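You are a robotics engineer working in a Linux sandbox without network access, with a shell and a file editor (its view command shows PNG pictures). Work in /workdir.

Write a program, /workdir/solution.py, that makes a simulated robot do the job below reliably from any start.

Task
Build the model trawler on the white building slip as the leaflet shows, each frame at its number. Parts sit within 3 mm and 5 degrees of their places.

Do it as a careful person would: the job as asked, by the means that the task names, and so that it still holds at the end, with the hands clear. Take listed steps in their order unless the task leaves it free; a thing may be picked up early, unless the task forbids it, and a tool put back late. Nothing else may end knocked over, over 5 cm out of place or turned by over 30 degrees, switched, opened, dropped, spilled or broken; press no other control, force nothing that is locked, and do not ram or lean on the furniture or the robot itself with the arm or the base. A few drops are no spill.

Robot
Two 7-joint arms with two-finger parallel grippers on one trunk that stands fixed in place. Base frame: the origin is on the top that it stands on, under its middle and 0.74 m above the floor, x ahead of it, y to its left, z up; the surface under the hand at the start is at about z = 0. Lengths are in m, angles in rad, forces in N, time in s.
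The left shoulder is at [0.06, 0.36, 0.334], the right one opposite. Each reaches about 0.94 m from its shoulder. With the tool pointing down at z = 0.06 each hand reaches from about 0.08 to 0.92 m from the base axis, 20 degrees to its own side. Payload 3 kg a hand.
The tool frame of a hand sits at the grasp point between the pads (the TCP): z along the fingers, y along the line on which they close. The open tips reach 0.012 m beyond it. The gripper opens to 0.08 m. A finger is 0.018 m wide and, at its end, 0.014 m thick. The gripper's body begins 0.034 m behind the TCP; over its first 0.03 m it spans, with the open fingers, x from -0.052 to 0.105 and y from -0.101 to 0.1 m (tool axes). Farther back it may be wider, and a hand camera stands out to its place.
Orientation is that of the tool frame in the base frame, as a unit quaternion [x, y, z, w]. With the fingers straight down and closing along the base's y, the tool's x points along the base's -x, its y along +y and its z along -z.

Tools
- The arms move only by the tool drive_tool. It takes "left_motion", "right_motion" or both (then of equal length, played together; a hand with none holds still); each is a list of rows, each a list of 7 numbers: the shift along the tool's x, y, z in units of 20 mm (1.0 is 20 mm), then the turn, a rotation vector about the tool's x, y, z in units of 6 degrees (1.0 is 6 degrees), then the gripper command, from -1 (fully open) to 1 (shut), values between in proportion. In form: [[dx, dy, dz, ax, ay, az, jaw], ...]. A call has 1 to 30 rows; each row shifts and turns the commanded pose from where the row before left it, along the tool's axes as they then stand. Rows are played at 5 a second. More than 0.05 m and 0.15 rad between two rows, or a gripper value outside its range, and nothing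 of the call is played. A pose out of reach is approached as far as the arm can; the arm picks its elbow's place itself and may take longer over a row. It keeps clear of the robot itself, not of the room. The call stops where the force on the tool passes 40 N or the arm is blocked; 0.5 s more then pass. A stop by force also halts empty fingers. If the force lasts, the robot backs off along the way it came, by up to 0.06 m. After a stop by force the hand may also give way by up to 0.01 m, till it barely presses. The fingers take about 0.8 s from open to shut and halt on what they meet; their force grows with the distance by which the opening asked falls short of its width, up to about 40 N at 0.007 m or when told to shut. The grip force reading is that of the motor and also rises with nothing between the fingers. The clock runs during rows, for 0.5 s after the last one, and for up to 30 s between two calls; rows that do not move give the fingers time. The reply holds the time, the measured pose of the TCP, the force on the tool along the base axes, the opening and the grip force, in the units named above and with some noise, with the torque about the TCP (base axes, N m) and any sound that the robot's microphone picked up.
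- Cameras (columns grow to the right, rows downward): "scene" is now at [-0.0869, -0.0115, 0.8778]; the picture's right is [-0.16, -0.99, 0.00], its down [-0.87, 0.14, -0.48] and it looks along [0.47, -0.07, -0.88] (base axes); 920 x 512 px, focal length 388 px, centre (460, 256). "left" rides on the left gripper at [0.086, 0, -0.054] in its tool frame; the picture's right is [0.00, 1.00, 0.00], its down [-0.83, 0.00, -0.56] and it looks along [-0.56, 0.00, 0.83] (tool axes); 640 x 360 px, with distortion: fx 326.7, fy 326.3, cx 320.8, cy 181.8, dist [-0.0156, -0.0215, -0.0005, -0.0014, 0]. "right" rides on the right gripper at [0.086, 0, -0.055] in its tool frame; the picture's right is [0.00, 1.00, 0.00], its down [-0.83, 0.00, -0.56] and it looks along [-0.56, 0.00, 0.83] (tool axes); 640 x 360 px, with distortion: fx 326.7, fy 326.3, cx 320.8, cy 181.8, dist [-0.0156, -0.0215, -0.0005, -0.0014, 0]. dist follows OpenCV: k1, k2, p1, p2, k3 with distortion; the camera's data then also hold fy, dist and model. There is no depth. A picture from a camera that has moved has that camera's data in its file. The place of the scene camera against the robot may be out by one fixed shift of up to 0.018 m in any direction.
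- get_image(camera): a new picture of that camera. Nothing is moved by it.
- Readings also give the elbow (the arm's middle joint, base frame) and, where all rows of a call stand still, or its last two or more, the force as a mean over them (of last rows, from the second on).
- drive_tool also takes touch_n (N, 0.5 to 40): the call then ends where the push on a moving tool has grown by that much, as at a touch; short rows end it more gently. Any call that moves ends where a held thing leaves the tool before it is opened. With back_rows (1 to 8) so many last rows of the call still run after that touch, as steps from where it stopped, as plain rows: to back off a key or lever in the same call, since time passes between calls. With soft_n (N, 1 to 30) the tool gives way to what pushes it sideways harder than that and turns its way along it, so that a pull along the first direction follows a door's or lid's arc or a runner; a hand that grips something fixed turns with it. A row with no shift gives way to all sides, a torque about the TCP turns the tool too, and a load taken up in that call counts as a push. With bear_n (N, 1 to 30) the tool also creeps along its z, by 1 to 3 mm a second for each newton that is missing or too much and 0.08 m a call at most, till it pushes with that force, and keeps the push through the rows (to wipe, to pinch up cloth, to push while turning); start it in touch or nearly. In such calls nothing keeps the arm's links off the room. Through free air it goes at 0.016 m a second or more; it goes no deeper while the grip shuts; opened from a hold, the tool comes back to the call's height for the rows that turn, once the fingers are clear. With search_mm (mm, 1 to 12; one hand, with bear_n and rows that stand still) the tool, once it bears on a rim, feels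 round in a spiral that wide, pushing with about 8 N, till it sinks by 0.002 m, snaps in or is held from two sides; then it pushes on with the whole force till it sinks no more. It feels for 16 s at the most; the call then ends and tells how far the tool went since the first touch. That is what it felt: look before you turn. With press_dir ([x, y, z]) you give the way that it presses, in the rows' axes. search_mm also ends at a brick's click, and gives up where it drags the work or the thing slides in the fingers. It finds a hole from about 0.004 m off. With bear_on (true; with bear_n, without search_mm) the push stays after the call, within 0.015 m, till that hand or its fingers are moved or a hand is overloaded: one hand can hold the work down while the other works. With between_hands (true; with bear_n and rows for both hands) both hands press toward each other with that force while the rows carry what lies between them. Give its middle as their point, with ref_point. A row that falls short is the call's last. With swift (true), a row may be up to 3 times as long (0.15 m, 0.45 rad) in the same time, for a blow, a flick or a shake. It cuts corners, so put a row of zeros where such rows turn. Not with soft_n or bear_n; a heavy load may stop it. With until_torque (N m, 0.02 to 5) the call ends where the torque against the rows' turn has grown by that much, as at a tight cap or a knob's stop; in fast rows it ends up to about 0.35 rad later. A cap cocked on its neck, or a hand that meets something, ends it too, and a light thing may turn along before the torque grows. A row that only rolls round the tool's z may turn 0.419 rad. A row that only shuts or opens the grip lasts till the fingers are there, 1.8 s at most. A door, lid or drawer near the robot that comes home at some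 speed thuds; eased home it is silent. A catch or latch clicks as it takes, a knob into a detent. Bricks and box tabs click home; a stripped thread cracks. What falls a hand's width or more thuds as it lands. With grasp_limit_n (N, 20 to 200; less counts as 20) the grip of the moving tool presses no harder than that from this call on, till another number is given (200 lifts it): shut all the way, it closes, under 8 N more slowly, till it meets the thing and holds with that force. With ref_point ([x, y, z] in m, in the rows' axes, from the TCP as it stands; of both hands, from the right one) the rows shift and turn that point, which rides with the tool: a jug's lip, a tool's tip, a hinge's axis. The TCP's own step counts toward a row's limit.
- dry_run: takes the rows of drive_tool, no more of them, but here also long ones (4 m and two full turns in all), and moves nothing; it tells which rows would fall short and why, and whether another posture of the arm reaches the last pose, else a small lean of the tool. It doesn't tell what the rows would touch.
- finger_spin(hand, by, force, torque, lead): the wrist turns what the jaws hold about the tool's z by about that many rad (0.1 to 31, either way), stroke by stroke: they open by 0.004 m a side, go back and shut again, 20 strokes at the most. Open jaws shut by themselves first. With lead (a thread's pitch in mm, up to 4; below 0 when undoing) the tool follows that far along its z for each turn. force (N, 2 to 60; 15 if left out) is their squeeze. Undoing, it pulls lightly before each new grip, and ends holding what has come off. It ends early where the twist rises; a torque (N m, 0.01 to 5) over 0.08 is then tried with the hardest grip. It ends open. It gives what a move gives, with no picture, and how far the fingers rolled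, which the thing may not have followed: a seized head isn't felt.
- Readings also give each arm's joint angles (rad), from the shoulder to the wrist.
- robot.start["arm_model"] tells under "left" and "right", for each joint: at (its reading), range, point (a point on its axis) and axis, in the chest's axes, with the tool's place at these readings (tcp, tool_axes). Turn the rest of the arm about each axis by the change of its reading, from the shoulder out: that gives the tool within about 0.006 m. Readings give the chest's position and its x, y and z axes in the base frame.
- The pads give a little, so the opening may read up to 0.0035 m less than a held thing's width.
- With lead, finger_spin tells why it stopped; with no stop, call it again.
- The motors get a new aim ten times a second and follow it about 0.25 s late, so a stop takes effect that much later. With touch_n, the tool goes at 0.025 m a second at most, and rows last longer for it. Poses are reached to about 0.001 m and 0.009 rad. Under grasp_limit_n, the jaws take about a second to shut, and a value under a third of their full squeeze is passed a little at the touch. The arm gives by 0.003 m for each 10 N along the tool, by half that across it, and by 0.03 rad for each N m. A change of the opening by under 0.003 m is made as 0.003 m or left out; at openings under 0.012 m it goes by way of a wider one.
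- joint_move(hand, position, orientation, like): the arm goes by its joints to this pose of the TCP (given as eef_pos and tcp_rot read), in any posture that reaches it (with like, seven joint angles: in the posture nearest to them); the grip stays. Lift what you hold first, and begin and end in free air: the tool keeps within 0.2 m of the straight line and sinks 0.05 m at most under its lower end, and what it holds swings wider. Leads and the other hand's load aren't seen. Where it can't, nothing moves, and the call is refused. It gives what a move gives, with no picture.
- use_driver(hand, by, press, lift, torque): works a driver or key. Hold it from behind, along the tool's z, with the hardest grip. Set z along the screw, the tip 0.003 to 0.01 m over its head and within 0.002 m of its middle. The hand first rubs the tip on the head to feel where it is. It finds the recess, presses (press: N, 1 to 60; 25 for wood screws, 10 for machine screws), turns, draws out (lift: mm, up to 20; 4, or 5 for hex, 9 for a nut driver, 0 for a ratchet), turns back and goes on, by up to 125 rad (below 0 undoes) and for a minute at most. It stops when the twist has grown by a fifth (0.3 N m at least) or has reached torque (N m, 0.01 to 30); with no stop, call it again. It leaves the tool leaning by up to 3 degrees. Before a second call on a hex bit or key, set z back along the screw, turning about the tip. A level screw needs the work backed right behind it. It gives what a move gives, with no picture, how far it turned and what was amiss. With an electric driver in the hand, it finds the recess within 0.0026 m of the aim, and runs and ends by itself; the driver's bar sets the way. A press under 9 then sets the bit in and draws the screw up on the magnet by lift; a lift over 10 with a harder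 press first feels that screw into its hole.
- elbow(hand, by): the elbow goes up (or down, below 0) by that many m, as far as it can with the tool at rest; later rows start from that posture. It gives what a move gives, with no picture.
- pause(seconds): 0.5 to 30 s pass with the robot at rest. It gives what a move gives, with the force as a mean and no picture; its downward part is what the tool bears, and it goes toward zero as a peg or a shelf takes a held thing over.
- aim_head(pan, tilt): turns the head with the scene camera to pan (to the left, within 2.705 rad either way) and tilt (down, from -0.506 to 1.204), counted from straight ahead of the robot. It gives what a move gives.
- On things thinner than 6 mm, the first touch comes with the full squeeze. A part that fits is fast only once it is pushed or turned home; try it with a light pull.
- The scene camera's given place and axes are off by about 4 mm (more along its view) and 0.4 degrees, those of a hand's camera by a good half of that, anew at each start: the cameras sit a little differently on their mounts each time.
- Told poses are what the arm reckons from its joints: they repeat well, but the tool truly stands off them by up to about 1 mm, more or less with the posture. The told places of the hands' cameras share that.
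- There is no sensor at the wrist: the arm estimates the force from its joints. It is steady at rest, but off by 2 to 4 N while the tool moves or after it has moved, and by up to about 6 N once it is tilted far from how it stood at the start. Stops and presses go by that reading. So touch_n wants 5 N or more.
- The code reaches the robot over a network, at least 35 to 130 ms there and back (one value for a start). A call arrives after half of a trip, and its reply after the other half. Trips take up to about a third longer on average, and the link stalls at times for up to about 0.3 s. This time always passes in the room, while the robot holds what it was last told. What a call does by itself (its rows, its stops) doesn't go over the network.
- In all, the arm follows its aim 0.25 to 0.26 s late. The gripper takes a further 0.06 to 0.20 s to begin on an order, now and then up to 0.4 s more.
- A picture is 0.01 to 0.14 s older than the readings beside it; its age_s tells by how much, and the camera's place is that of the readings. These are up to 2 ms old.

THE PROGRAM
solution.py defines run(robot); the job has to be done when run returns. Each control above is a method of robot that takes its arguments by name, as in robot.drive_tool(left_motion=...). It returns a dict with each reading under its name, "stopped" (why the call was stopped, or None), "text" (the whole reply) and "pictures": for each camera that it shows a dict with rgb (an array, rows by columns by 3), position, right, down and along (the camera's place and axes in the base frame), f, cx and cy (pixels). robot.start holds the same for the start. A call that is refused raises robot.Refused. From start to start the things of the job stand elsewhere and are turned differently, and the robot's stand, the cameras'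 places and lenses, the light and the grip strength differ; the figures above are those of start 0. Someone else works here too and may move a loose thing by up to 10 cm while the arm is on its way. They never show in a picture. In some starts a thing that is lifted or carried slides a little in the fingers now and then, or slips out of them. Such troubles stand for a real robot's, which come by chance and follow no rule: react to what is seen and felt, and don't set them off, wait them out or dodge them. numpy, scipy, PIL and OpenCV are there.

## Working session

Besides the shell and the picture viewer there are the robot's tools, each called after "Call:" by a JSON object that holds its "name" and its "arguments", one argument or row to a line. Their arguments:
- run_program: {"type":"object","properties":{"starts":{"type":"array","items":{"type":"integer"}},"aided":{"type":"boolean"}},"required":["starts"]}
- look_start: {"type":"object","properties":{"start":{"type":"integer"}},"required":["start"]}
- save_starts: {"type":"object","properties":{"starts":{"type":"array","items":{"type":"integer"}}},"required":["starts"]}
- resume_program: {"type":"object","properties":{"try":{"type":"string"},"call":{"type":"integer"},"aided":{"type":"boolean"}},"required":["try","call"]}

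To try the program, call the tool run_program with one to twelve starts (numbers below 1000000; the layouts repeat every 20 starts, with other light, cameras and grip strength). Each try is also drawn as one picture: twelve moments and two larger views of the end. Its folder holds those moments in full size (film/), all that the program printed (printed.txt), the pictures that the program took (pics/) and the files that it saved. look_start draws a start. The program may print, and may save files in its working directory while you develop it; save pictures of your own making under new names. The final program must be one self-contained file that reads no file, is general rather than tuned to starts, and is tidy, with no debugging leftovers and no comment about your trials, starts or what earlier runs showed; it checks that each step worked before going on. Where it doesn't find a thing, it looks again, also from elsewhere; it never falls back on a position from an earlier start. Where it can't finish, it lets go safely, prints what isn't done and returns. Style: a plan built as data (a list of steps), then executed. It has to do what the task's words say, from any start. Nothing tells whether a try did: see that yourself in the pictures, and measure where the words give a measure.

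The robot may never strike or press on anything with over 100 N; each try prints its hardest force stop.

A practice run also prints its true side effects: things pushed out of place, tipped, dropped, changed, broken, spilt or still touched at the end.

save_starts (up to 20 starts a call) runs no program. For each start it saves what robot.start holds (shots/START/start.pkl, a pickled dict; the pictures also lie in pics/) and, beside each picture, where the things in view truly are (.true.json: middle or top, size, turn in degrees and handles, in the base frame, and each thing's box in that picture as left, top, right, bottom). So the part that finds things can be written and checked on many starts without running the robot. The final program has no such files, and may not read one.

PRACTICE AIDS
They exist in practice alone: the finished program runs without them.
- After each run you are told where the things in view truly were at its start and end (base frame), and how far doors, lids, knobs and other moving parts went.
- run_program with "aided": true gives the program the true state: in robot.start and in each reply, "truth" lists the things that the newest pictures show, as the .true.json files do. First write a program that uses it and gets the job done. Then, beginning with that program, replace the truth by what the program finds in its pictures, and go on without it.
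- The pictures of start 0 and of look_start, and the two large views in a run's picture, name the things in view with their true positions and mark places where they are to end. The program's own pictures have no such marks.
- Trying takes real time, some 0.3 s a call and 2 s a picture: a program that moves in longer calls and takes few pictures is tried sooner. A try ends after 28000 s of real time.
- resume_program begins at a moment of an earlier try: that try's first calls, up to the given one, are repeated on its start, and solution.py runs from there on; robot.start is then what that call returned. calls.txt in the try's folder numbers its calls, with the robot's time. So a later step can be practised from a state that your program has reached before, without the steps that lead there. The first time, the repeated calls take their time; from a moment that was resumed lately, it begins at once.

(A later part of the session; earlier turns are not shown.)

Call:
{"name": "run_program", "arguments": {
  "starts": [405,407,410,411,412,414,415,416,428,433,437,439],
  "aided": true
}}

```text
start 405: the program ran to its end; ended at 766 s after 464 calls; force stops 0; side effects: none; picture: runs/038_start405/film.png
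truly, at the start (base frame, m): plywood keel middle [0.269, 0.082, 0.044], turned -90.0 degrees; hull frame middle [0.357, 0.36, 0.042], turned 0.0 degrees; hull frame middle [0.297, -0.18, 0.038], turned 0.0 degrees; hull frame middle [0.477, 0.36, 0.036], turned 0.0 degrees; hull frame middle [0.417, -0.18, 0.036], turned 0.0 degrees; hull frame middle [0.297, 0.36, 0.036], turned 0.0 degrees; hull frame middle [0.357, -0.18, 0.036], turned 0.0 degrees; hull frame middle [0.417, 0.36, 0.037], turned 0.0 degrees; brown stringer middle [0.217, 0.225, 0.02], turned -90.0 degrees; brown stringer middle [0.217, -0.045, 0.02], turned -90.0 degrees; aft deck middle [0.475, 0.19, 0.031], turned -90.0 degrees; fore deck middle [0.475, -0.009, 0.02], turned -90.0 degrees; trawler wheelhouse middle [0.371, -0.287, 0.029], turned 54.0 degrees; trawler mast middle [0.487, -0.225, 0.055], turned -90.0 degrees; leaflet middle [0.644, 0.02, 0.133], turned -90.0 degrees; building slip middle [0.357, 0.1, 0.023], turned -90.0 degrees
truly, at the end (base frame, m): plywood keel middle [0.356, 0.082, 0.06], turned -90.0 degrees; hull frame middle [0.356, 0.09, 0.062], turned 89.0 degrees; aft deck middle [0.357, 0.167, 0.107], turned -90.0 degrees; fore deck middle [0.356, 0.006, 0.096], turned -90.0 degrees; trawler wheelhouse middle [0.357, 0.149, 0.123], turned -90.0 degrees; trawler mast middle [0.356, -0.013, 0.134], turned 170.0 degrees
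seat the wheelhouse: the wheelhouse slipped out of the fingers
seat the wheelhouse: the wheelhouse slipped out of the fingers
The trawler is built.

start 407: the program ran to its end; ended at 784 s after 474 calls; force stops 0; side effects: none; picture: runs/038_start407/film.png
truly, at the start (base frame, m): plywood keel middle [0.269, 0.082, 0.044], turned -90.0 degrees; hull frame middle [0.357, 0.36, 0.042], turned 0.0 degrees; hull frame middle [0.297, -0.18, 0.038], turned 0.0 degrees; hull frame middle [0.477, 0.36, 0.036], turned 0.0 degrees; hull frame middle [0.417, -0.18, 0.036], turned 0.0 degrees; hull frame middle [0.297, 0.36, 0.036], turned 0.0 degrees; hull frame middle [0.357, -0.18, 0.036], turned 0.0 degrees; hull frame middle [0.417, 0.36, 0.037], turned 0.0 degrees; brown stringer middle [0.217, 0.225, 0.02], turned -90.0 degrees; brown stringer middle [0.217, -0.045, 0.02], turned -90.0 degrees; aft deck middle [0.475, 0.19, 0.031], turned -90.0 degrees; fore deck middle [0.475, -0.009, 0.02], turned -90.0 degrees; trawler wheelhouse middle [0.474, -0.275, 0.029], turned 158.0 degrees; trawler mast middle [0.487, -0.225, 0.055], turned -90.0 degrees; leaflet middle [0.642, 0.09, 0.133], turned -90.0 degrees; building slip middle [0.357, 0.1, 0.023], turned -90.0 degrees
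truly, at the end (base frame, m): plywood keel middle [0.356, 0.083, 0.06], turned -90.0 degrees; hull frame middle [0.356, 0.21, 0.068], turned -90.0 degrees; hull frame middle [0.356, 0.171, 0.064], turned 89.0 degrees; hull frame middle [0.356, 0.131, 0.062], turned -90.0 degrees; hull frame middle [0.356, 0.09, 0.062], turned 90.0 degrees; hull frame middle [0.356, 0.05, 0.062], turned -90.0 degrees; hull frame middle [0.356, 0.01, 0.062], turned 91.0 degrees; hull frame middle [0.356, -0.03, 0.063], turned -90.0 degrees; brown stringer middle [0.377, 0.111, 0.081], turned -90.0 degrees; aft deck middle [0.356, 0.167, 0.107], turned -90.0 degrees; fore deck middle [0.356, 0.006, 0.096], turned -90.0 degrees; trawler wheelhouse middle [0.357, 0.149, 0.123], turned -90.0 degrees; trawler mast middle [0.356, -0.012, 0.134], turned -127.0 degrees
seat the keel: the keel slipped out of the fingers
seat the frame 6: the frame 6 slipped out of the fingers
seat the wheelhouse: the wheelhouse slipped out of the fingers
The trawler is built.

start 410: the program ran to its end; ended at 671 s after 414 calls; force stops 0; side effects: none; picture: runs/038_start410/film.png
truly, at the start (base frame, m): plywood keel middle [0.269, 0.083, 0.044], turned -90.0 degrees; hull frame middle [0.357, 0.36, 0.042], turned 0.0 degrees; hull frame middle [0.297, -0.18, 0.038], turned 0.0 degrees; hull frame middle [0.477, 0.36, 0.036], turned 0.0 degrees; hull frame middle [0.417, -0.18, 0.036], turned 0.0 degrees; hull frame middle [0.297, 0.36, 0.036], turned 0.0 degrees; hull frame middle [0.357, -0.18, 0.036], turned 0.0 degrees; hull frame middle [0.417, 0.36, 0.037], turned 0.0 degrees; brown stringer middle [0.217, 0.225, 0.02], turned -90.0 degrees; brown stringer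 middle [0.217, -0.045, 0.02], turned -90.0 degrees; aft deck middle [0.475, 0.19, 0.031], turned -90.0 degrees; fore deck middle [0.475, -0.009, 0.02], turned -90.0 degrees; trawler wheelhouse middle [0.48, -0.271, 0.029], turned 151.0 degrees; trawler mast middle [0.487, -0.225, 0.055], turned -90.0 degrees; leaflet middle [0.642, 0.09, 0.133], turned -90.0 degrees
truly, at the end (base frame, m): plywood keel middle [0.357, 0.083, 0.06], turned -90.0 degrees; hull frame middle [0.357, 0.21, 0.068], turned -90.0 degrees; hull frame middle [0.357, 0.171, 0.064], turned 90.0 degrees; hull frame middle [0.357, 0.13, 0.062], turned -90.0 degrees; hull frame middle [0.357, 0.09, 0.062], turned 90.0 degrees; hull frame middle [0.357, 0.05, 0.062], turned 90.0 degrees; hull frame middle [0.357, 0.01, 0.062], turned -90.0 degrees; hull frame middle [0.357, -0.029, 0.063], turned 90.0 degrees; brown stringer middle [0.378, 0.11, 0.081], turned -90.0 degrees; brown stringer middle [0.336, 0.109, 0.081], turned -90.0 degrees; aft deck middle [0.357, 0.167, 0.107], turned -90.0 degrees; fore deck middle [0.357, 0.006, 0.096], turned -90.0 degrees; trawler wheelhouse middle [0.357, 0.149, 0.123], turned -90.0 degrees; trawler mast middle [0.357, -0.012, 0.134], turned 176.0 degrees
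The trawler is built.

start 411: the program ran to its end; ended at 675 s after 410 calls; force stops 0; side effects: none; picture: runs/038_start411/film.png
truly, at the start (base frame, m): plywood keel middle [0.269, 0.082, 0.044], turned -90.0 degrees; hull frame middle [0.357, 0.36, 0.042], turned 0.0 degrees; hull frame middle [0.297, -0.18, 0.038], turned 0.0 degrees; hull frame middle [0.477, 0.36, 0.036], turned 0.0 degrees; hull frame middle [0.417, -0.18, 0.036], turned 0.0 degrees; hull frame middle [0.297, 0.36, 0.036], turned 0.0 degrees; hull frame middle [0.357, -0.18, 0.036], turned 0.0 degrees; hull frame middle [0.417, 0.36, 0.037], turned 0.0 degrees; brown stringer middle [0.217, 0.225, 0.02], turned -90.0 degrees; brown stringer middle [0.217, -0.045, 0.02], turned -90.0 degrees; aft deck middle [0.475, 0.19, 0.031], turned -90.0 degrees; fore deck middle [0.475, -0.009, 0.02], turned -90.0 degrees; trawler wheelhouse middle [0.51, -0.305, 0.025], turned -107.0 degrees; trawler mast middle [0.487, -0.225, 0.055], turned -90.0 degrees; leaflet middle [0.649, 0.097, 0.133], turned -90.0 degrees; building slip middle [0.357, 0.1, 0.023], turned -90.0 degrees
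truly, at the end (base frame, m): plywood keel middle [0.357, 0.082, 0.06], turned -90.0 degrees; hull frame middle [0.357, 0.21, 0.068], turned -90.0 degrees; hull frame middle [0.357, 0.17, 0.064], turned 90.0 degrees; hull frame middle [0.357, 0.13, 0.062], turned -90.0 degrees; hull frame middle [0.357, 0.09, 0.062], turned 90.0 degrees; hull frame middle [0.357, 0.05, 0.062], turned -90.0 degrees; hull frame middle [0.357, 0.01, 0.062], turned 90.0 degrees; hull frame middle [0.357, -0.03, 0.063], turned -90.0 degrees; aft deck middle [0.357, 0.166, 0.107], turned -90.0 degrees; fore deck middle [0.357, 0.006, 0.096], turned -90.0 degrees; trawler wheelhouse middle [0.358, 0.148, 0.123], turned -90.0 degrees; trawler mast middle [0.357, -0.013, 0.134], turned 1.0 degrees
The trawler is built.

start 412: the program ran to its end; ended at 662 s after 393 calls; force stops 0; side effects: none; picture: runs/038_start412/film.png
truly, at the start (base frame, m): plywood keel middle [0.269, -0.017, 0.044], turned -90.0 degrees; hull frame middle [0.357, 0.26, 0.042], turned 0.0 degrees; hull frame middle [0.297, -0.28, 0.038], turned 0.0 degrees; hull frame middle [0.477, 0.26, 0.036], turned 0.0 degrees; hull frame middle [0.417, -0.28, 0.036], turned 0.0 degrees; hull frame middle [0.297, 0.26, 0.036], turned 0.0 degrees; hull frame middle [0.357, -0.28, 0.036], turned 0.0 degrees; hull frame middle [0.417, 0.26, 0.037], turned 0.0 degrees; brown stringer middle [0.217, 0.125, 0.02], turned -90.0 degrees; brown stringer middle [0.217, -0.145, 0.02], turned -90.0 degrees; aft deck middle [0.475, 0.09, 0.031], turned -90.0 degrees; fore deck middle [0.475, -0.109, 0.02], turned -90.0 degrees; trawler wheelhouse middle [0.535, -0.348, 0.029], turned -2.0 degrees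; trawler mast middle [0.487, -0.325, 0.055], turned -90.0 degrees; leaflet middle [0.642, -0.01, 0.133], turned -90.0 degrees; building slip middle [0.357, 0.0, 0.023], turned -90.0 degrees
truly, at the end (base frame, m): plywood keel middle [0.357, -0.018, 0.06], turned -90.0 degrees; hull frame middle [0.357, 0.11, 0.068], turned -90.0 degrees; hull frame middle [0.357, 0.07, 0.064], turned 90.0 degrees; hull frame middle [0.357, 0.03, 0.062], turned -90.0 degrees; hull frame middle [0.357, -0.01, 0.062], turned -90.0 degrees; hull frame middle [0.357, -0.05, 0.062], turned 90.0 degrees; hull frame middle [0.357, -0.09, 0.062], turned 90.0 degrees; hull frame middle [0.357, -0.13, 0.063], turned 90.0 degrees; brown stringer middle [0.378, 0.009, 0.081], turned -90.0 degrees; aft deck middle [0.357, 0.066, 0.107], turned -90.0 degrees; fore deck middle [0.357, -0.094, 0.096], turned -90.0 degrees; trawler wheelhouse middle [0.357, 0.048, 0.123], turned -90.0 degrees; trawler mast middle [0.357, -0.112, 0.134], turned 91.0 degrees
The trawler is built.

start 414: the program ran to its end; ended at 992 s after 544 calls; force stops 0; side effects: none; picture: runs/038_start414/film.png
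truly, at the start (base frame, m): plywood keel middle [0.269, 0.033, 0.044], turned -90.0 degrees; hull frame middle [0.357, 0.31, 0.042], turned 0.0 degrees; hull frame middle [0.297, -0.23, 0.038], turned 0.0 degrees; hull frame middle [0.477, 0.31, 0.036], turned 0.0 degrees; hull frame middle [0.417, -0.23, 0.036], turned 0.0 degrees; hull frame middle [0.297, 0.31, 0.036], turned 0.0 degrees; hull frame middle [0.357, -0.23, 0.036], turned 0.0 degrees; hull frame middle [0.417, 0.31, 0.037], turned 0.0 degrees; brown stringer middle [0.217, 0.175, 0.02], turned -90.0 degrees; brown stringer middle [0.217, -0.095, 0.02], turned -90.0 degrees; aft deck middle [0.475, 0.14, 0.031], turned -90.0 degrees; fore deck middle [0.475, -0.059, 0.02], turned -90.0 degrees; trawler wheelhouse middle [0.556, -0.238, 0.025], turned 54.0 degrees; trawler mast middle [0.487, -0.275, 0.055], turned -90.0 degrees; leaflet middle [0.645, 0.048, 0.133], turned -91.0 degrees; building slip middle [0.357, 0.05, 0.023], turned -90.0 degrees
truly, at the end (base frame, m): plywood keel middle [0.357, 0.032, 0.06], turned -90.0 degrees; hull frame middle [0.357, 0.16, 0.068], turned 90.0 degrees; hull frame middle [0.357, 0.12, 0.064], turned 90.0 degrees; hull frame middle [0.357, 0.08, 0.062], turned -90.0 degrees; hull frame middle [0.357, 0.04, 0.062], turned 90.0 degrees; hull frame middle [0.357, 0.0, 0.062], turned -90.0 degrees; hull frame middle [0.357, -0.04, 0.062], turned -90.0 degrees; hull frame middle [0.357, -0.08, 0.063], turned -90.0 degrees; aft deck middle [0.358, 0.117, 0.107], turned -90.0 degrees; fore deck middle [0.357, -0.044, 0.096], turned -90.0 degrees; trawler wheelhouse middle [0.358, 0.099, 0.123], turned -90.0 degrees; trawler mast middle [0.543, -0.024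, 0.005], turned -1.0 degrees
seat the port stringer: the port stringer slipped out of the fingers
seat the mast: the mast does not sit in its place
seat the mast: no hand can get at the mast
seat the mast: no hand can get at the mast
seat the mast: no hand can get at the mast
seat the mast: no hand can get at the mast
seat the mast: no hand can get at the mast
seat the mast: no hand can get at the mast
seat the mast: no hand can get at the mast
seat the mast: no hand can get at the mast
seat the mast: no hand can get at the mast
seat the mast: no hand can get at the mast
seat the mast: no hand can get at the mast
Not done: seat the mast; inspect the boat

start 415: the program ran to its end; ended at 627 s after 383 calls; force stops 0; side effects: none; picture: runs/038_start415/film.png
truly, at the start (base frame, m): plywood keel middle [0.269, -0.067, 0.044], turned -90.0 degrees; hull frame middle [0.357, 0.21, 0.042], turned 0.0 degrees; hull frame middle [0.297, -0.33, 0.038], turned 0.0 degrees; hull frame middle [0.477, 0.21, 0.036], turned 0.0 degrees; hull frame middle [0.417, -0.33, 0.036], turned 0.0 degrees; hull frame middle [0.297, 0.21, 0.036], turned 0.0 degrees; hull frame middle [0.357, -0.33, 0.036], turned 0.0 degrees; hull frame middle [0.417, 0.21, 0.037], turned 0.0 degrees; brown stringer middle [0.217, 0.075, 0.02], turned -90.0 degrees; brown stringer middle [0.217, -0.195, 0.02], turned -90.0 degrees; aft deck middle [0.475, 0.04, 0.031], turned -90.0 degrees; fore deck middle [0.475, -0.159, 0.02], turned -90.0 degrees; trawler wheelhouse middle [0.339, -0.421, 0.029], turned -76.0 degrees; trawler mast middle [0.487, -0.375, 0.055], turned -90.0 degrees; leaflet middle [0.642, -0.06, 0.133], turned -90.0 degrees; building slip middle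 [0.357, -0.05, 0.023], turned -90.0 degrees
truly, at the end (base frame, m): plywood keel middle [0.357, -0.067, 0.06], turned -90.0 degrees; hull frame middle [0.357, 0.06, 0.068], turned -90.0 degrees; hull frame middle [0.357, 0.02, 0.064], turned 90.0 degrees; hull frame middle [0.357, -0.02, 0.062], turned -90.0 degrees; hull frame middle [0.357, -0.06, 0.062], turned 90.0 degrees; hull frame middle [0.357, -0.1, 0.062], turned 90.0 degrees; hull frame middle [0.357, -0.14, 0.062], turned 90.0 degrees; hull frame middle [0.357, -0.18, 0.063], turned 90.0 degrees; brown stringer middle [0.378, -0.039, 0.081], turned -90.0 degrees; aft deck middle [0.357, 0.017, 0.107], turned -90.0 degrees; fore deck middle [0.357, -0.144, 0.096], turned -90.0 degrees; trawler wheelhouse middle [0.358, -0.001, 0.123], turned -90.0 degrees; trawler mast middle [0.357, -0.162, 0.134], turned 4.0 degrees
The trawler is built.

start 416: the program ran to its end; ended at 993 s after 608 calls; force stops 0; side effects: none; picture: runs/038_start416/film.png
truly, at the start (base frame, m): plywood keel middle [0.269, 0.033, 0.044], turned -90.0 degrees; hull frame middle [0.357, 0.31, 0.042], turned 0.0 degrees; hull frame middle [0.297, -0.23, 0.038], turned 0.0 degrees; hull frame middle [0.477, 0.31, 0.036], turned 0.0 degrees; hull frame middle [0.417, -0.23, 0.036], turned 0.0 degrees; hull frame middle [0.297, 0.31, 0.036], turned 0.0 degrees; hull frame middle [0.357, -0.23, 0.036], turned 0.0 degrees; hull frame middle [0.417, 0.31, 0.037], turned 0.0 degrees; brown stringer middle [0.217, 0.175, 0.02], turned -90.0 degrees; brown stringer middle [0.217, -0.095, 0.02], turned -90.0 degrees; aft deck middle [0.475, 0.14, 0.031], turned -90.0 degrees; fore deck middle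 [0.475, -0.059, 0.02], turned -90.0 degrees; trawler wheelhouse middle [0.536, -0.282, 0.029], turned -114.0 degrees; trawler mast middle [0.487, -0.275, 0.055], turned -90.0 degrees; leaflet middle [0.642, 0.04, 0.133], turned -90.0 degrees; building slip middle [0.357, 0.05, 0.023], turned -90.0 degrees
truly, at the end (base frame, m): plywood keel middle [0.357, 0.033, 0.06], turned -90.0 degrees; hull frame middle [0.357, 0.081, 0.062], turned 90.0 degrees; hull frame middle [0.357, 0.041, 0.062], turned -89.0 degrees; aft deck middle [0.357, 0.118, 0.107], turned -90.0 degrees; fore deck middle [0.357, -0.043, 0.096], turned -90.0 degrees; trawler wheelhouse middle [0.358, 0.1, 0.123], turned -89.0 degrees; trawler mast middle [0.358, -0.062, 0.134], turned 91.0 degrees
seat the frame 7: the frame 7 slipped out of the fingers
seat the frame 7: the fingers met something on their way to the frame 7
seat the aft deck: the aft deck slipped out of the fingers
seat the aft deck: the aft deck slipped out of the fingers
seat the fore deck: the fore deck has to be laid down and taken anew
The trawler is built.

start 428: the program ran to its end; ended at 651 s after 391 calls; force stops 0; side effects: none; picture: runs/038_start428/film.png
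truly, at the start (base frame, m): plywood keel middle [0.269, -0.018, 0.044], turned -90.0 degrees; hull frame middle [0.357, 0.26, 0.042], turned 0.0 degrees; hull frame middle [0.297, -0.28, 0.038], turned 0.0 degrees; hull frame middle [0.477, 0.26, 0.036], turned 0.0 degrees; hull frame middle [0.417, -0.28, 0.036], turned 0.0 degrees; hull frame middle [0.297, 0.26, 0.036], turned 0.0 degrees; hull frame middle [0.357, -0.28, 0.036], turned 0.0 degrees; hull frame middle [0.417, 0.26, 0.037], turned 0.0 degrees; brown stringer middle [0.217, 0.125, 0.02], turned -90.0 degrees; brown stringer middle [0.217, -0.145, 0.02], turned -90.0 degrees; aft deck middle [0.475, 0.09, 0.031], turned -90.0 degrees; fore deck middle [0.475, -0.109, 0.02], turned -90.0 degrees; trawler wheelhouse middle [0.461, -0.262, 0.029], turned -112.0 degrees; trawler mast middle [0.487, -0.325, 0.055], turned -90.0 degrees; leaflet middle [0.642, -0.01, 0.133], turned -90.0 degrees; building slip middle [0.357, 0.0, 0.023], turned -90.0 degrees
truly, at the end (base frame, m): plywood keel middle [0.356, -0.017, 0.06], turned -90.0 degrees; hull frame middle [0.356, 0.03, 0.062], turned 90.0 degrees; hull frame middle [0.356, -0.01, 0.062], turned -90.0 degrees; hull frame middle [0.356, -0.05, 0.062], turned -90.0 degrees; hull frame middle [0.356, -0.09, 0.062], turned -90.0 degrees; aft deck middle [0.356, 0.067, 0.107], turned -90.0 degrees; fore deck middle [0.356, -0.095, 0.096], turned -90.0 degrees; trawler wheelhouse middle [0.356, 0.048, 0.123], turned -90.0 degrees; trawler mast middle [0.355, -0.113, 0.134], turned -117.0 degrees
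The trawler is built.

start 433: the program ran to its end; ended at 663 s after 396 calls; force stops 0; side effects: none; picture: runs/038_start433/film.png
truly, at the start (base frame, m): plywood keel middle [0.269, -0.117, 0.044], turned -90.0 degrees; hull frame middle [0.357, 0.16, 0.042], turned 0.0 degrees; hull frame middle [0.297, -0.38, 0.038], turned 0.0 degrees; hull frame middle [0.477, 0.16, 0.036], turned 0.0 degrees; hull frame middle [0.417, -0.38, 0.036], turned 0.0 degrees; hull frame middle [0.297, 0.16, 0.036], turned 0.0 degrees; hull frame middle [0.357, -0.38, 0.036], turned 0.0 degrees; hull frame middle [0.417, 0.16, 0.037], turned 0.0 degrees; brown stringer middle [0.217, 0.025, 0.02], turned -90.0 degrees; brown stringer middle [0.217, -0.245, 0.02], turned -90.0 degrees; aft deck middle [0.475, -0.01, 0.031], turned -90.0 degrees; fore deck middle [0.475, -0.209, 0.02], turned -90.0 degrees; trawler wheelhouse middle [0.477, -0.505, 0.025], turned 148.0 degrees; trawler mast middle [0.487, -0.425, 0.055], turned -90.0 degrees; leaflet middle [0.644, -0.068, 0.133], turned -89.0 degrees; building slip middle [0.357, -0.1, 0.023], turned -90.0 degrees
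truly, at the end (base frame, m): plywood keel middle [0.357, -0.117, 0.06], turned -90.0 degrees; hull frame middle [0.357, 0.01, 0.068], turned -90.0 degrees; hull frame middle [0.357, -0.03, 0.064], turned 90.0 degrees; hull frame middle [0.357, -0.069, 0.062], turned -90.0 degrees; hull frame middle [0.357, -0.11, 0.062], turned -90.0 degrees; hull frame middle [0.357, -0.149, 0.062], turned -90.0 degrees; hull frame middle [0.357, -0.189, 0.062], turned 90.0 degrees; aft deck middle [0.357, -0.032, 0.107], turned -90.0 degrees; fore deck middle [0.357, -0.194, 0.096], turned -90.0 degrees; trawler wheelhouse middle [0.357, -0.05, 0.123], turned -90.0 degrees; trawler mast middle [0.357, -0.212, 0.134], turned 14.0 degrees
The trawler is built.

start 437: the program ran to its end; ended at 728 s after 430 calls; force stops 0; side effects: none; picture: runs/038_start437/film.png
truly, at the start (base frame, m): plywood keel middle [0.269, 0.083, 0.044], turned -90.0 degrees; hull frame middle [0.357, 0.36, 0.042], turned 0.0 degrees; hull frame middle [0.297, -0.18, 0.038], turned 0.0 degrees; hull frame middle [0.477, 0.36, 0.036], turned 0.0 degrees; hull frame middle [0.417, -0.18, 0.036], turned 0.0 degrees; hull frame middle [0.297, 0.36, 0.036], turned 0.0 degrees; hull frame middle [0.357, -0.18, 0.036], turned 0.0 degrees; hull frame middle [0.417, 0.36, 0.037], turned 0.0 degrees; brown stringer middle [0.217, 0.225, 0.02], turned -90.0 degrees; brown stringer middle [0.217, -0.045, 0.02], turned -90.0 degrees; aft deck middle [0.475, 0.19, 0.031], turned -90.0 degrees; fore deck middle [0.475, -0.009, 0.02], turned -90.0 degrees; trawler wheelhouse middle [0.441, -0.286, 0.029], turned -166.0 degrees; trawler mast middle [0.487, -0.225, 0.055], turned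 -90.0 degrees; leaflet middle [0.642, 0.09, 0.133], turned -90.0 degrees; building slip middle [0.357, 0.1, 0.023], turned -90.0 degrees
truly, at the end (base frame, m): plywood keel middle [0.357, 0.082, 0.06], turned -90.0 degrees; hull frame middle [0.357, 0.13, 0.062], turned -90.0 degrees; hull frame middle [0.357, 0.09, 0.062], turned -90.0 degrees; hull frame middle [0.357, 0.05, 0.062], turned 90.0 degrees; hull frame middle [0.357, 0.01, 0.062], turned 90.0 degrees; hull frame middle [0.357, -0.03, 0.063], turned -90.0 degrees; aft deck middle [0.357, 0.167, 0.107], turned -90.0 degrees; fore deck middle [0.357, 0.005, 0.096], turned -90.0 degrees; trawler wheelhouse middle [0.358, 0.149, 0.123], turned -90.0 degrees; trawler mast middle [0.358, -0.013, 0.134], turned 80.0 degrees
seat the keel: the keel slipped out of the fingers
The trawler is built.

start 439: the program ran to its end; ended at 624 s after 378 calls; force stops 0; side effects: none; picture: runs/038_start439/film.png
truly, at the start (base frame, m): plywood keel middle [0.269, -0.117, 0.044], turned -90.0 degrees; hull frame middle [0.357, 0.16, 0.042], turned 0.0 degrees; hull frame middle [0.297, -0.38, 0.038], turned 0.0 degrees; hull frame middle [0.477, 0.16, 0.036], turned 0.0 degrees; hull frame middle [0.417, -0.38, 0.036], turned 0.0 degrees; hull frame middle [0.297, 0.16, 0.036], turned 0.0 degrees; hull frame middle [0.357, -0.38, 0.036], turned 0.0 degrees; hull frame middle [0.417, 0.16, 0.037], turned 0.0 degrees; brown stringer middle [0.217, 0.025, 0.02], turned -90.0 degrees; brown stringer middle [0.217, -0.245, 0.02], turned -90.0 degrees; aft deck middle [0.475, -0.01, 0.031], turned -90.0 degrees; fore deck middle [0.475, -0.209, 0.02], turned -90.0 degrees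; trawler wheelhouse middle [0.405, -0.488, 0.029], turned 103.0 degrees; trawler mast middle [0.487, -0.425, 0.055], turned -90.0 degrees; leaflet middle [0.645, -0.146, 0.133], turned -89.0 degrees; building slip middle [0.357, -0.1, 0.023], turned -90.0 degrees
truly, at the end (base frame, m): plywood keel middle [0.357, -0.118, 0.06], turned -90.0 degrees; hull frame middle [0.357, -0.03, 0.064], turned -90.0 degrees; hull frame middle [0.357, -0.07, 0.062], turned 90.0 degrees; hull frame middle [0.357, -0.11, 0.062], turned -90.0 degrees; hull frame middle [0.357, -0.15, 0.062], turned -90.0 degrees; hull frame middle [0.357, -0.19, 0.062], turned 90.0 degrees; hull frame middle [0.357, -0.23, 0.063], turned -90.0 degrees; aft deck middle [0.357, -0.033, 0.107], turned -90.0 degrees; fore deck middle [0.356, -0.194, 0.096], turned -90.0 degrees; trawler wheelhouse middle [0.357, -0.051, 0.123], turned -90.0 degrees; trawler mast middle [0.356, -0.213, 0.134], turned 0.0 degrees
The trawler is built.
```

```bash
cd /workdir && ls runs | tail -20 && cat runs/038_start414/printed.txt | head -60 && wc -l runs/038_start414/log.txt && cd dev && python3 lg.py 038 | head -80
```

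```text
037_start301
037_start302
037_start303
037_start304
037_start306
037_start309
037_start318
037_start319
038_start405
038_start407
038_start410
038_start411
038_start412
038_start414
038_start415
038_start416
038_start428
038_start433
038_start437
038_start439
seat the port stringer: the port stringer slipped out of the fingers
seat the mast: the mast does not sit in its place
seat the mast: no hand can get at the mast
seat the mast: no hand can get at the mast
seat the mast: no hand can get at the mast
seat the mast: no hand can get at the mast
seat the mast: no hand can get at the mast
seat the mast: no hand can get at the mast
seat the mast: no hand can get at the mast
seat the mast: no hand can get at the mast
seat the mast: no hand can get at the mast
seat the mast: no hand can get at the mast
seat the mast: no hand can get at the mast
Not done: seat the mast; inspect the boat
936 runs/038_start414/log.txt
== 038_start405
#262 starboard stringer: R T9 T8 
#341 wheelhouse: L !!#362/55 the wheelhouse slipped out of the fingers 
#362 wheelhouse: hull?57(0.4, 0.82) hull?57(0.35, 0.32) hull?57(0.35, 0.35) R !!#396/62 the wheelhouse slipped out of the fingers 
#396 wheelhouse: hull?64(0.47, 0.9) R 
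#461 clear_hands: t=766
== 038_start407
#31 keel: R !!#44/13 the keel slipped out of the fingers 
#155 frame 4: R T24 S. T24 S. 
#212 frame 6: R !!#227/36 the frame 6 slipped out of the fingers 
#391 wheelhouse: R !!#404/63 the wheelhouse slipped out of the fingers 
#472 clear_hands: t=784
== 038_start410
#154 frame 5: R SUSP29(0.72>0.90 [0.6 0.5 -1.2] -3.27deg) >>inspect_load MEAST31(0.66>0.88 [0.7 0.4 -1.5] -3.04deg) T25 S. 
#411 clear_hands: t=671
== 038_start411
#368 mast: R SUSP57(0.39>0.55 [-0.1 0.8 0.4] -1.77deg) >>inspect_load MEAST59(0.49>0.58 [-0.1 1.2 3.8] 0.7deg) T3 
#407 clear_hands: t=675
== 038_start412
#312 fore deck: R hull?51(0.45, 0.78) T0 
#391 clear_hands: t=662
== 038_start414
#131 frame 4: R hull?26(0.46, 0.9) T24 S. 
#228 port stringer: R !!#244/37 the port stringer slipped out of the fingers 
#310 aft deck: L T5 T5 T5 
#394 mast: R SUSP62(0.49>0.61 [0.5 1.2 -0.7] -2.63deg) >>inspect_load MEAST64(0.43>0.54 [0.6 3.1 -2.3] -1.02deg) T13 T13 T13 T13 T13 T13 T13 T12 T12 T13 T12 T11 T11 UNSEATED66(0.1, 0.04, '[0.6 -0.3 -0.3 0.7 1.3 -0.0]') UNSEATED68(0.13, 0.06, '[-0.3 -0.4 -0.3 1.3 -0.7 -0.0]') !!#458/68 the mast does not sit in its place 
#458 mast: >>right_hull !!#502/80 no hand can get at the mast 
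#502 mast: !!#506/82 no hand can get at the mast 
#506 mast: !!#510/84 no hand can get at the mast 
#510 mast: !!#514/86 no hand can get at the mast 
#514 mast: !!#518/88 no hand can get at the mast 
#518 mast: !!#522/90 no hand can get at the mast 
#522 mast: !!#526/92 no hand can get at the mast 
#526 mast: !!#530/94 no hand can get at the mast 
#530 mast: !!#534/96 no hand can get at the mast 
#534 mast: !!#538/98 no hand can get at the mast 
#538 mast: !!#542/100 no hand can get at the mast 
#542 clear_hands: t=992
== 038_start415
#381 clear_hands: t=627
== 038_start416
#52 frame 1: R T5 T25 S. 
#129 frame 4: R SUSP26(0.38>0.82 [-2.2 -0.5 -7.7] -10.43deg) >>inspect_load MEAST28(0.32>0.78 [-2.5 -0.2 -8.3] -10.34deg) T50 S. 
#219 frame 7: L !!#236/39 the frame 7 slipped out of the fingers 
#236 frame 7: L T2 PLAN_PUT=no >>hand_over MEAST46(0.15>0.66 [-7.7 0.7 -1.1] -0.68deg) T3 !!#275/46 the fingers met something on their way to the frame 7 
#276 frame 7: >>set_down T4 L T2 PLAN_PUT=no >>hand_over MEAST53(0.54>0.55 [0.0 1.0 -0.2] -0.89deg) T0 
#399 aft deck: L !!#416/66 the aft deck slipped out of the fingers 
#416 aft deck: L !!#446/71 the aft deck slipped out of the fingers 
#484 fore deck: L PLAN_PUT=no >>hand_over !!#495/79 the fore deck has to be laid down and taken anew 
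#495 fore deck: >>set_down T4 L SUSP85(0.29>0.68 [-0.1 0.2 -6.9] -0.32deg) >>inspect_load MEAST87(0.28>0.67 [0.2 -0.1 -7.1] 0.15deg) 
#541 wheelhouse: R hull?93(0.68, 0.44) T0 
#606 clear_hands: t=993
== 038_start428
#101 frame 3: L T24 S. hull?24(0.44, 0.93) 
#389 clear_hands: t=651
== 038_start433
#394 clear_hands: t=663
== 038_start437
#32 keel: R !!#45/13 the keel slipped out of the fingers 
#129 frame 3: L SUSP28(0.66>0.79 [0.7 -0.8 -0.7] -2.96deg) >>inspect_load MEAST30(0.61>0.74 [1.1 -0.4 -1.0] -2.92deg) T1 
#211 frame 6: R hull?42(0.46, 0.9) T24 S. hull?43(0.46, 0.91) 
#266 port stringer: R hull?49(0.4, 0.9) 
#296 starboard stringer: R hull?53(0.45, 0.92) T-0 
#428 clear_hands: t=728
== 038_start439
#376 clear_hands: t=624
```

```bash
cd /workdir/dev && wc -l src/*.py && cat src/80_work.py
```

```text
   111 src/00_head.py
   312 src/10_shapes.py
   322 src/20_vision.py
   183 src/30_search.py
    64 src/40_arm.py
   273 src/50_hand.py
   196 src/60_parts.py
   278 src/70_site.py
   251 src/75_choice.py
   318 src/80_work.py
    51 src/90_plan.py
  2359 total
# ------------------------------------------------------- picking and placing

# Sideways offsets at which a part is offered to its seat, in rings around the aim.
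OFFERS = [(0, 0)] + circle(0, 0, 0.7, 6) + circle(0, 0, 1.4, 10) + circle(0, 0, 2.1, 16)
FULL_LEAN = 4.4     # the slot in the slip lets the keel lean this far
MOST_LEAN = 0.75    # keeps the topmost parts within 2 mm of their places


def close_on(hand, part, grasp):
    """Shuts the fingers on the part, which squares itself to them."""
    opening = hand.asked
    hand.squeeze(grasp.width)
    for _ in range(2):
        if hand.opening > grasp.width + 0.7:    # it is wedged aslant
            hand.grip(min(hand.opening + 5, opening))
            hand.squeeze(grasp.width)
    if not max(grasp.width - 4.5, 2) < hand.opening < grasp.width + 2:
        hand.grip(opening)
        raise Trouble(f"the fingers did not close on the {part.name} as planned")
    miss = inv(hand.pose) @ part.pose @ grasp.tool
    squared = nudge(np.r_[miss[:3, 3], rotvec(miss[:3, :3])] * (1, 0, 1, 0, 1, 0))
    hand.hold(part, squared @ inv(grasp.tool), grasp.width)


def reach_for(site, hand, part, approach, opening, grounded):
    """Brings the fingers to a pose in the part's axes, after making sure from right above that it is still there."""
    points = np.vstack([gripper_points(opening), finger_points(hand.opening)])
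    try:
        site.travel(hand, hovering(site, lead_in(part.pose @ approach), points, 15))
    finally:
        part.sure = False
    hand.grip(opening)
    seen = fit_one(part.shape, part.pose, [hand.snap()], site.things(part), (2, 2, 0.3, 0.3, 0.3, 2))
    if not seen.sound or part.off(seen.pose) > 5:
        raise Trouble(f"the {part.name} is not where it was")
    part.pose, part.tried = seen.pose, (*part.tried, approach)
    tool = part.pose @ approach
    if not hand.glide((lead_in(tool), 5), (tool, 4), touch=7) and gap(hand.pose, tool)[0] > 2:
        raise Trouble(f"the fingers met something on their way to the {part.name}")
    if grounded:
        hand.glide((shifted(tool, -5 * EZ), 0.6), touch=5)
        hand.glide((shifted(hand.aim, 0.5 * EZ), 1))


def push(site, part):
    """Pushes a part that cannot be picked up where it lies, and finds it again."""
    hand, tool, shift = plan_push(site, part)
    reach_for(site, hand, part, inv(part.pose) @ tool, 0, True)
    start = hand.aim
    hand.glide((shifted(start, shift + 3 * unit(shift) + 0.5 * EZ), 3), touch=7)
    moved = (hand.pose - start)[:3, 3] * (1, 1, 0)
    hand.glide((shifted(hand.aim, 2 * EZ - 2 * unit(shift)), 3))
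    part.pose = shifted(part.pose, moved - 3 * unit(shift))
    site.locate(part)


def pick_up(site, part, pushes=3):
    """Lifts the part, after pushing it free if need be."""
    plan = plan_pick(site, part)
    if plan:
        hand, grasp, opening = plan
        reach_for(site, hand, part, grasp.approach, opening, grasp.grounded)
        close_on(hand, part, grasp)
        hand.glide((hovering(site, hand.aim, hand.points), 8))
    elif pushes:
        push(site, part)
        pick_up(site, part, pushes - 1)
    else:
        raise Blocked(f"the {part.name} does not come free")


def pads(hand):
    """Axes between the pads: x level, y the closing axis, z downward."""
    closing = hand.pose[:3, 1]
    level = unit(np.cross(closing, 0.01 * hand.pose[:3, 2] - EZ))
    return pose(hand.pose[:3, 3], np.c_[level, closing, np.cross(level, closing)])


def after_slides(hand, slides):
    """Poses of the held part after slides between the pads: sideways, downward and by an angle."""
    aside, sunk, turn = np.array(list(slides), float).T[..., None]
    return pads(hand) @ poses(aside * EX + sunk * EZ, from_rotvec(turn * EY)) @ inv(pads(hand)) @ hand.load.pose


def around_load(site, hand):
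    return site.things(hand.load) + [Thing(BODY, hand.pose), *fingers_at(hand.pose, hand.opening)]


def fit_load(site, hand, views, starts, spread=(0.7, 1, 0.7, 0.2, 0.7, 0.2)):
    """The best fit of the held part from any of the given poses."""
    fits = [fit([Thing(hand.load.shape, T)], views, around_load(site, hand), pads(hand), spread) for T in starts]
    best, start = max(zip(fits, starts), key=lambda pair: pair[0].merit)
    return replace(best, pose=best.pose @ inv(pads(hand)) @ start)


def sits_as_gripped(site, hand, view):
    """Whether the hand's own view shows the part where it should be in the fingers."""
    kept = fit_load(site, hand, [view], [hand.load.pose])
    starts = after_slides(hand, itertools.product([0], (0, 6), either_way(0, 9, 20)))
    slid = fit_load(site, hand, [view], starts, (0.7, 1, 3, 0.2, 4, 0.2))
    if not kept.sound or slid.merit > kept.merit + 0.06 and hand.load.off(slid.pose) > 3:
        return False
    hand.hold(hand.load, shifted(hand.held, kept.change[1] * EY), hand.width)
    return True


def measure_load(site, hand, views):
    """Finds from both cameras' views how the part sits in the fingers; tells whether they show it."""
    part = hand.load
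    guesses = after_slides(hand, RNG.normal((0, 4, 0), (9, 7, 45), (6000, 3)))
    scores = sum(Evidence(view, part.shape, around_load(site, hand)).blur(2).score(guesses) for view in views)
    starts = [*after_slides(hand, [(0, 0, 0), (0, 7, 0)]), *distinct(part.shape, guesses, scores, 5, 8)[0]]
    kept = fit_load(site, hand, views, [part.pose])
    slid = fit_load(site, hand, views, starts, (3, 0.7, 3, 1, 4, 1))
    if slid.merit > max(kept.merit + 0.04, 0.33) and part.off(slid.pose) > 2:
        hand.hold(part, inv(hand.pose) @ slid.pose, hand.width)
    return max(kept.merit, slid.merit) > 0.33


def inspect_load(site, hand):
    """Lets the other hand look at the held part from the side; tells whether it saw the hull, too."""
    part = hand.load
    closing = math.degrees(math.atan2(hand.pose[1, 1], hand.pose[0, 1]))
    site.in_doubt = True
    for angles in (either_way(0, 30, 150, 180), either_way(55, 125)):
        target = (apply(part.pose, part.shape.middle) + hand.pose[:3, 3]) / 2 - 10 * EZ
        views = [site.look(target, 280, [closing + angle for angle in angles], -25, [hand.other]), hand.snap()]
        site.follow_board(views)
        if measure_load(site, hand, views):
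            return site.measure_hull(views, part.onto)
        site.travel(hand, shifted(hand.aim, 35 * EZ))
    raise Trouble(f"the {part.name} cannot be made out in the fingers")


def insert(site, hand, patience):
    """Lowers the held part into its seat by feel; tells whether the hand got there."""
    part, axes = hand.load, site.hull[:3, :3]
    home = site.hull @ part.seat @ inv(hand.held)

    def above(height, x=0.0, y=0.0):
        return shifted(home, axes @ (x, y, height))

    def offset():
        return (hand.pose - home)[:3, 3] @ axes

    def is_in():
        return offset()[2] < min(0.4 * part.entry, 8)

    hand.glide((above(part.entry + 10), 8), (above(part.entry + 5), 3), touch=6)
    for k, (x, y) in enumerate(OFFERS[:3 if part.sturdy else patience]):
        if k:
            hand.glide((shifted(hand.aim, 2 * axes[:, 2]), 3), (above(offset()[2] + 2, x, y), 3))
        hand.glide((above(-1.5, x, y), 3), touch=6)
        if part.sturdy and not is_in():
            hand.feel_around(1.5 + k, -axes[:, 2])
        elif offset()[2] < -1.2:
            hand.glide((above(-7, x, y), 1), touch=5)
        if is_in():
            along, _, height = offset()
            hand.hold(part, inv(above(height - np.clip(height, -1, 1), along)) @ site.hull @ part.seat, hand.width)
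            return True
    return False


def let_go(site, hand, opening):
    """Stands the hull upright by the held part, opens the fingers and draws them away."""
    part = hand.load
    site.move_hull(site.upright)
    hand.glide((shifted(site.hull @ part.seat @ inv(hand.held), 0.3 * EZ), 1.5))
    hand.load, part.pose, part.placed = None, site.hull @ part.seat, True
    hand.grip(opening)
    hand.glide((shifted(hand.aim, 12 * EZ), 4), (hovering(site, hand.aim, hand.points, 35), 10))


def present(site):
    """Brings the held part above its seat, in the other hand if need be; returns the opening for letting go there."""
    for _ in range(3):
        hand = site.holder
        opening = plan_put(site, hand)
        if opening:
            site.travel(hand, hovering(site, site.hull @ hand.load.seat @ inv(hand.held), hand.points))
            return opening
        hand_over(site, hand)
    raise Trouble(f"neither hand gets a good hold of the {site.holder.load.name}")


def seat(site, part):
    """Carries the held part to the hull, seats it and lets go; returns a view of it."""
    for attempt, patience in enumerate((17, 17, 33)):
        opening, view = present(site), site.holder.snap()
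        if attempt or not (sits_as_gripped(site, site.holder, view) and site.measure_hull([view], part.onto)):
            seen = inspect_load(site, site.holder)
            opening = present(site)
            if not (site.measure_hull([site.holder.snap()], part.onto) or seen):
                raise Trouble("the slip is not where it was")
        hand = site.holder
        if insert(site, hand, patience):
            let_go(site, hand, opening)
            return hand.snap()
        hand.glide((shifted(hand.aim, (part.entry + 3) * site.hull[:3, 2]), 5))
    raise Trouble(f"the {part.name} does not go into its seat")


def hand_over(site, giver):
    """Passes the held part to the other hand, which takes it so that it can be seated."""
    part, taker = giver.load, giver.other
    hold = Grasp(inv(giver.held), giver.width, 0)
    plans = plan_handovers(site, part, [hold], np.array([[0 if hand is giver else np.inf] for hand in site.hands]))
    if not plans:
        raise Trouble(f"the {part.name} has to be laid down and taken anew")
    _, _, grasp, place = plans[0]
    site.travel(giver, place @ hold.tool)
    taker.grip(WIDE_OPEN)
    site.travel(taker, part.pose @ grasp.tool @ STAND_OFF)
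    waiting = taker.aim
    try:
        if not measure_load(site, giver, [giver.snap(), taker.snap()]):
            raise Trouble(f"the {part.name} does not sit in the fingers as it should")
        tool = part.pose @ grasp.tool
        taker.grip(grasp.width + RELAY_SPARE)
        if not taker.glide((tool @ pose((0, 0, -45)), 5), (tool, 4), touch=9):
            raise Trouble(f"the fingers met something on their way to the {part.name}")
        close_on(taker, part, grasp)
    except Trouble:
        taker.glide((waiting, 8))
        raise
    giver.load = None
    giver.grip(min(hold.width + 12, WIDE_OPEN))
    giver.glide((giver.aim @ STAND_OFF, 8))


def set_down(site):
    """Lays what a hand holds on a free spot of the board."""
    hand = site.holder
    if not hand:
        return
    part, tool = hand.load, plan_rest(site, hand)
    site.travel(hand, hovering(site, tool, hand.points))
    hand.glide((shifted(tool, 20 * EZ), 5), (shifted(tool, -6 * EZ), 2), touch=6)
    hand.load, part.sure = None, False
    hand.grip(min(hand.width + 16, WIDE_OPEN))
    hand.rise_clear(site.airspace())


def is_seated(site, part, views):
    site.measure_hull(views, part.onto)
    tilt, reaches = (3, (24, 8, 3)) if part.onto else (2, (12, 5, 3))
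    seen = fit_one(part.shape, part.pose, views, site.things(part), (1.5, 1.5, 1.5, tilt, tilt, 2), reaches)
    return seen.sound and part.is_at(seen.pose)


def confirm(site, part):
    """Makes sure from two sides that the part sits in its place."""
    if not is_seated(site, part, site.look_around(apply(part.pose, part.shape.middle), 180, ignoring=site.built)):
        part.placed = part.sure = False
        raise Trouble(f"the {part.name} does not sit in its place")


def right_hull(site):
    """Rocks the hull by its wheelhouse to the other side and back.

    That levers the keel's foot against the wall of its slot, which then keeps the hull from sinking back.
    """
    handle = site.wheelhouse
    grasps = [grasp for grasp in handle.grasps if abs(grasp.tool[1, 1]) > 0.99]
    costs, openings = access(site, handle, handle.pose, grasps, PUT_SPARES[1:3])
    for h, i in cheapest(costs + [grasp.cost for grasp in grasps]):
        hand, grasp = site.hands[h], grasps[i]
        site.travel(hand, hovering(site, handle.pose @ grasp.tool, hand.points, 40))
        hand.grip(openings[i])
        if hand.glide((handle.pose @ grasp.tool, 4), touch=7):
            hand.squeeze(grasp.width)
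            for lean in np.sign(site.lean) * np.array([-FULL_LEAN, 0.3]):
                hand.glide((site.upright @ pose(R=rot(EX, lean)) @ handle.seat @ grasp.tool, 1))
            site.move_hull(site.upright)
            hand.grip(grasp.width + 4, openings[i])
        hand.glide((hovering(site, hand.aim, hand.points, 40), 8))


def view_upright(site):
    """Views of the boat from three sides, once the keel stands upright in its slot."""
    for attempt in range(4):
        if attempt:
            right_hull(site)
        views = site.look_around(apply(site.hull, (0, 0, SHEER)), 240, 3, ignoring=site.built)
        site.measure_hull(views)
        if abs(site.lean) < MOST_LEAN:
            return views
    raise Trouble("the hull keeps leaning")


def install(site, part):
    set_down(site)
    if site.in_doubt:
        site.check_board()
    if site.wheelhouse.placed and abs(site.lean) > MOST_LEAN:
        view_upright(site)
    if not part.sure:
        site.locate(part)
        part.placed = part.is_at(site.hull @ part.seat)
    if not part.placed:
        pick_up(site, part)
        if not is_seated(site, part, [seat(site, part)]) or "stringer" in part.name:
            confirm(site, part)


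def inspect_boat(site):
    """Checks that the hull stands upright and that the parts on its decks are in place, and mends what is not."""
    on_deck = [part for part in site.parts if part.onto]
    for part in on_deck:
        if not part.placed:
            install(site, part)
    views = view_upright(site)
    for part in on_deck:
        if not is_seated(site, part, views):
            confirm(site, part)
```

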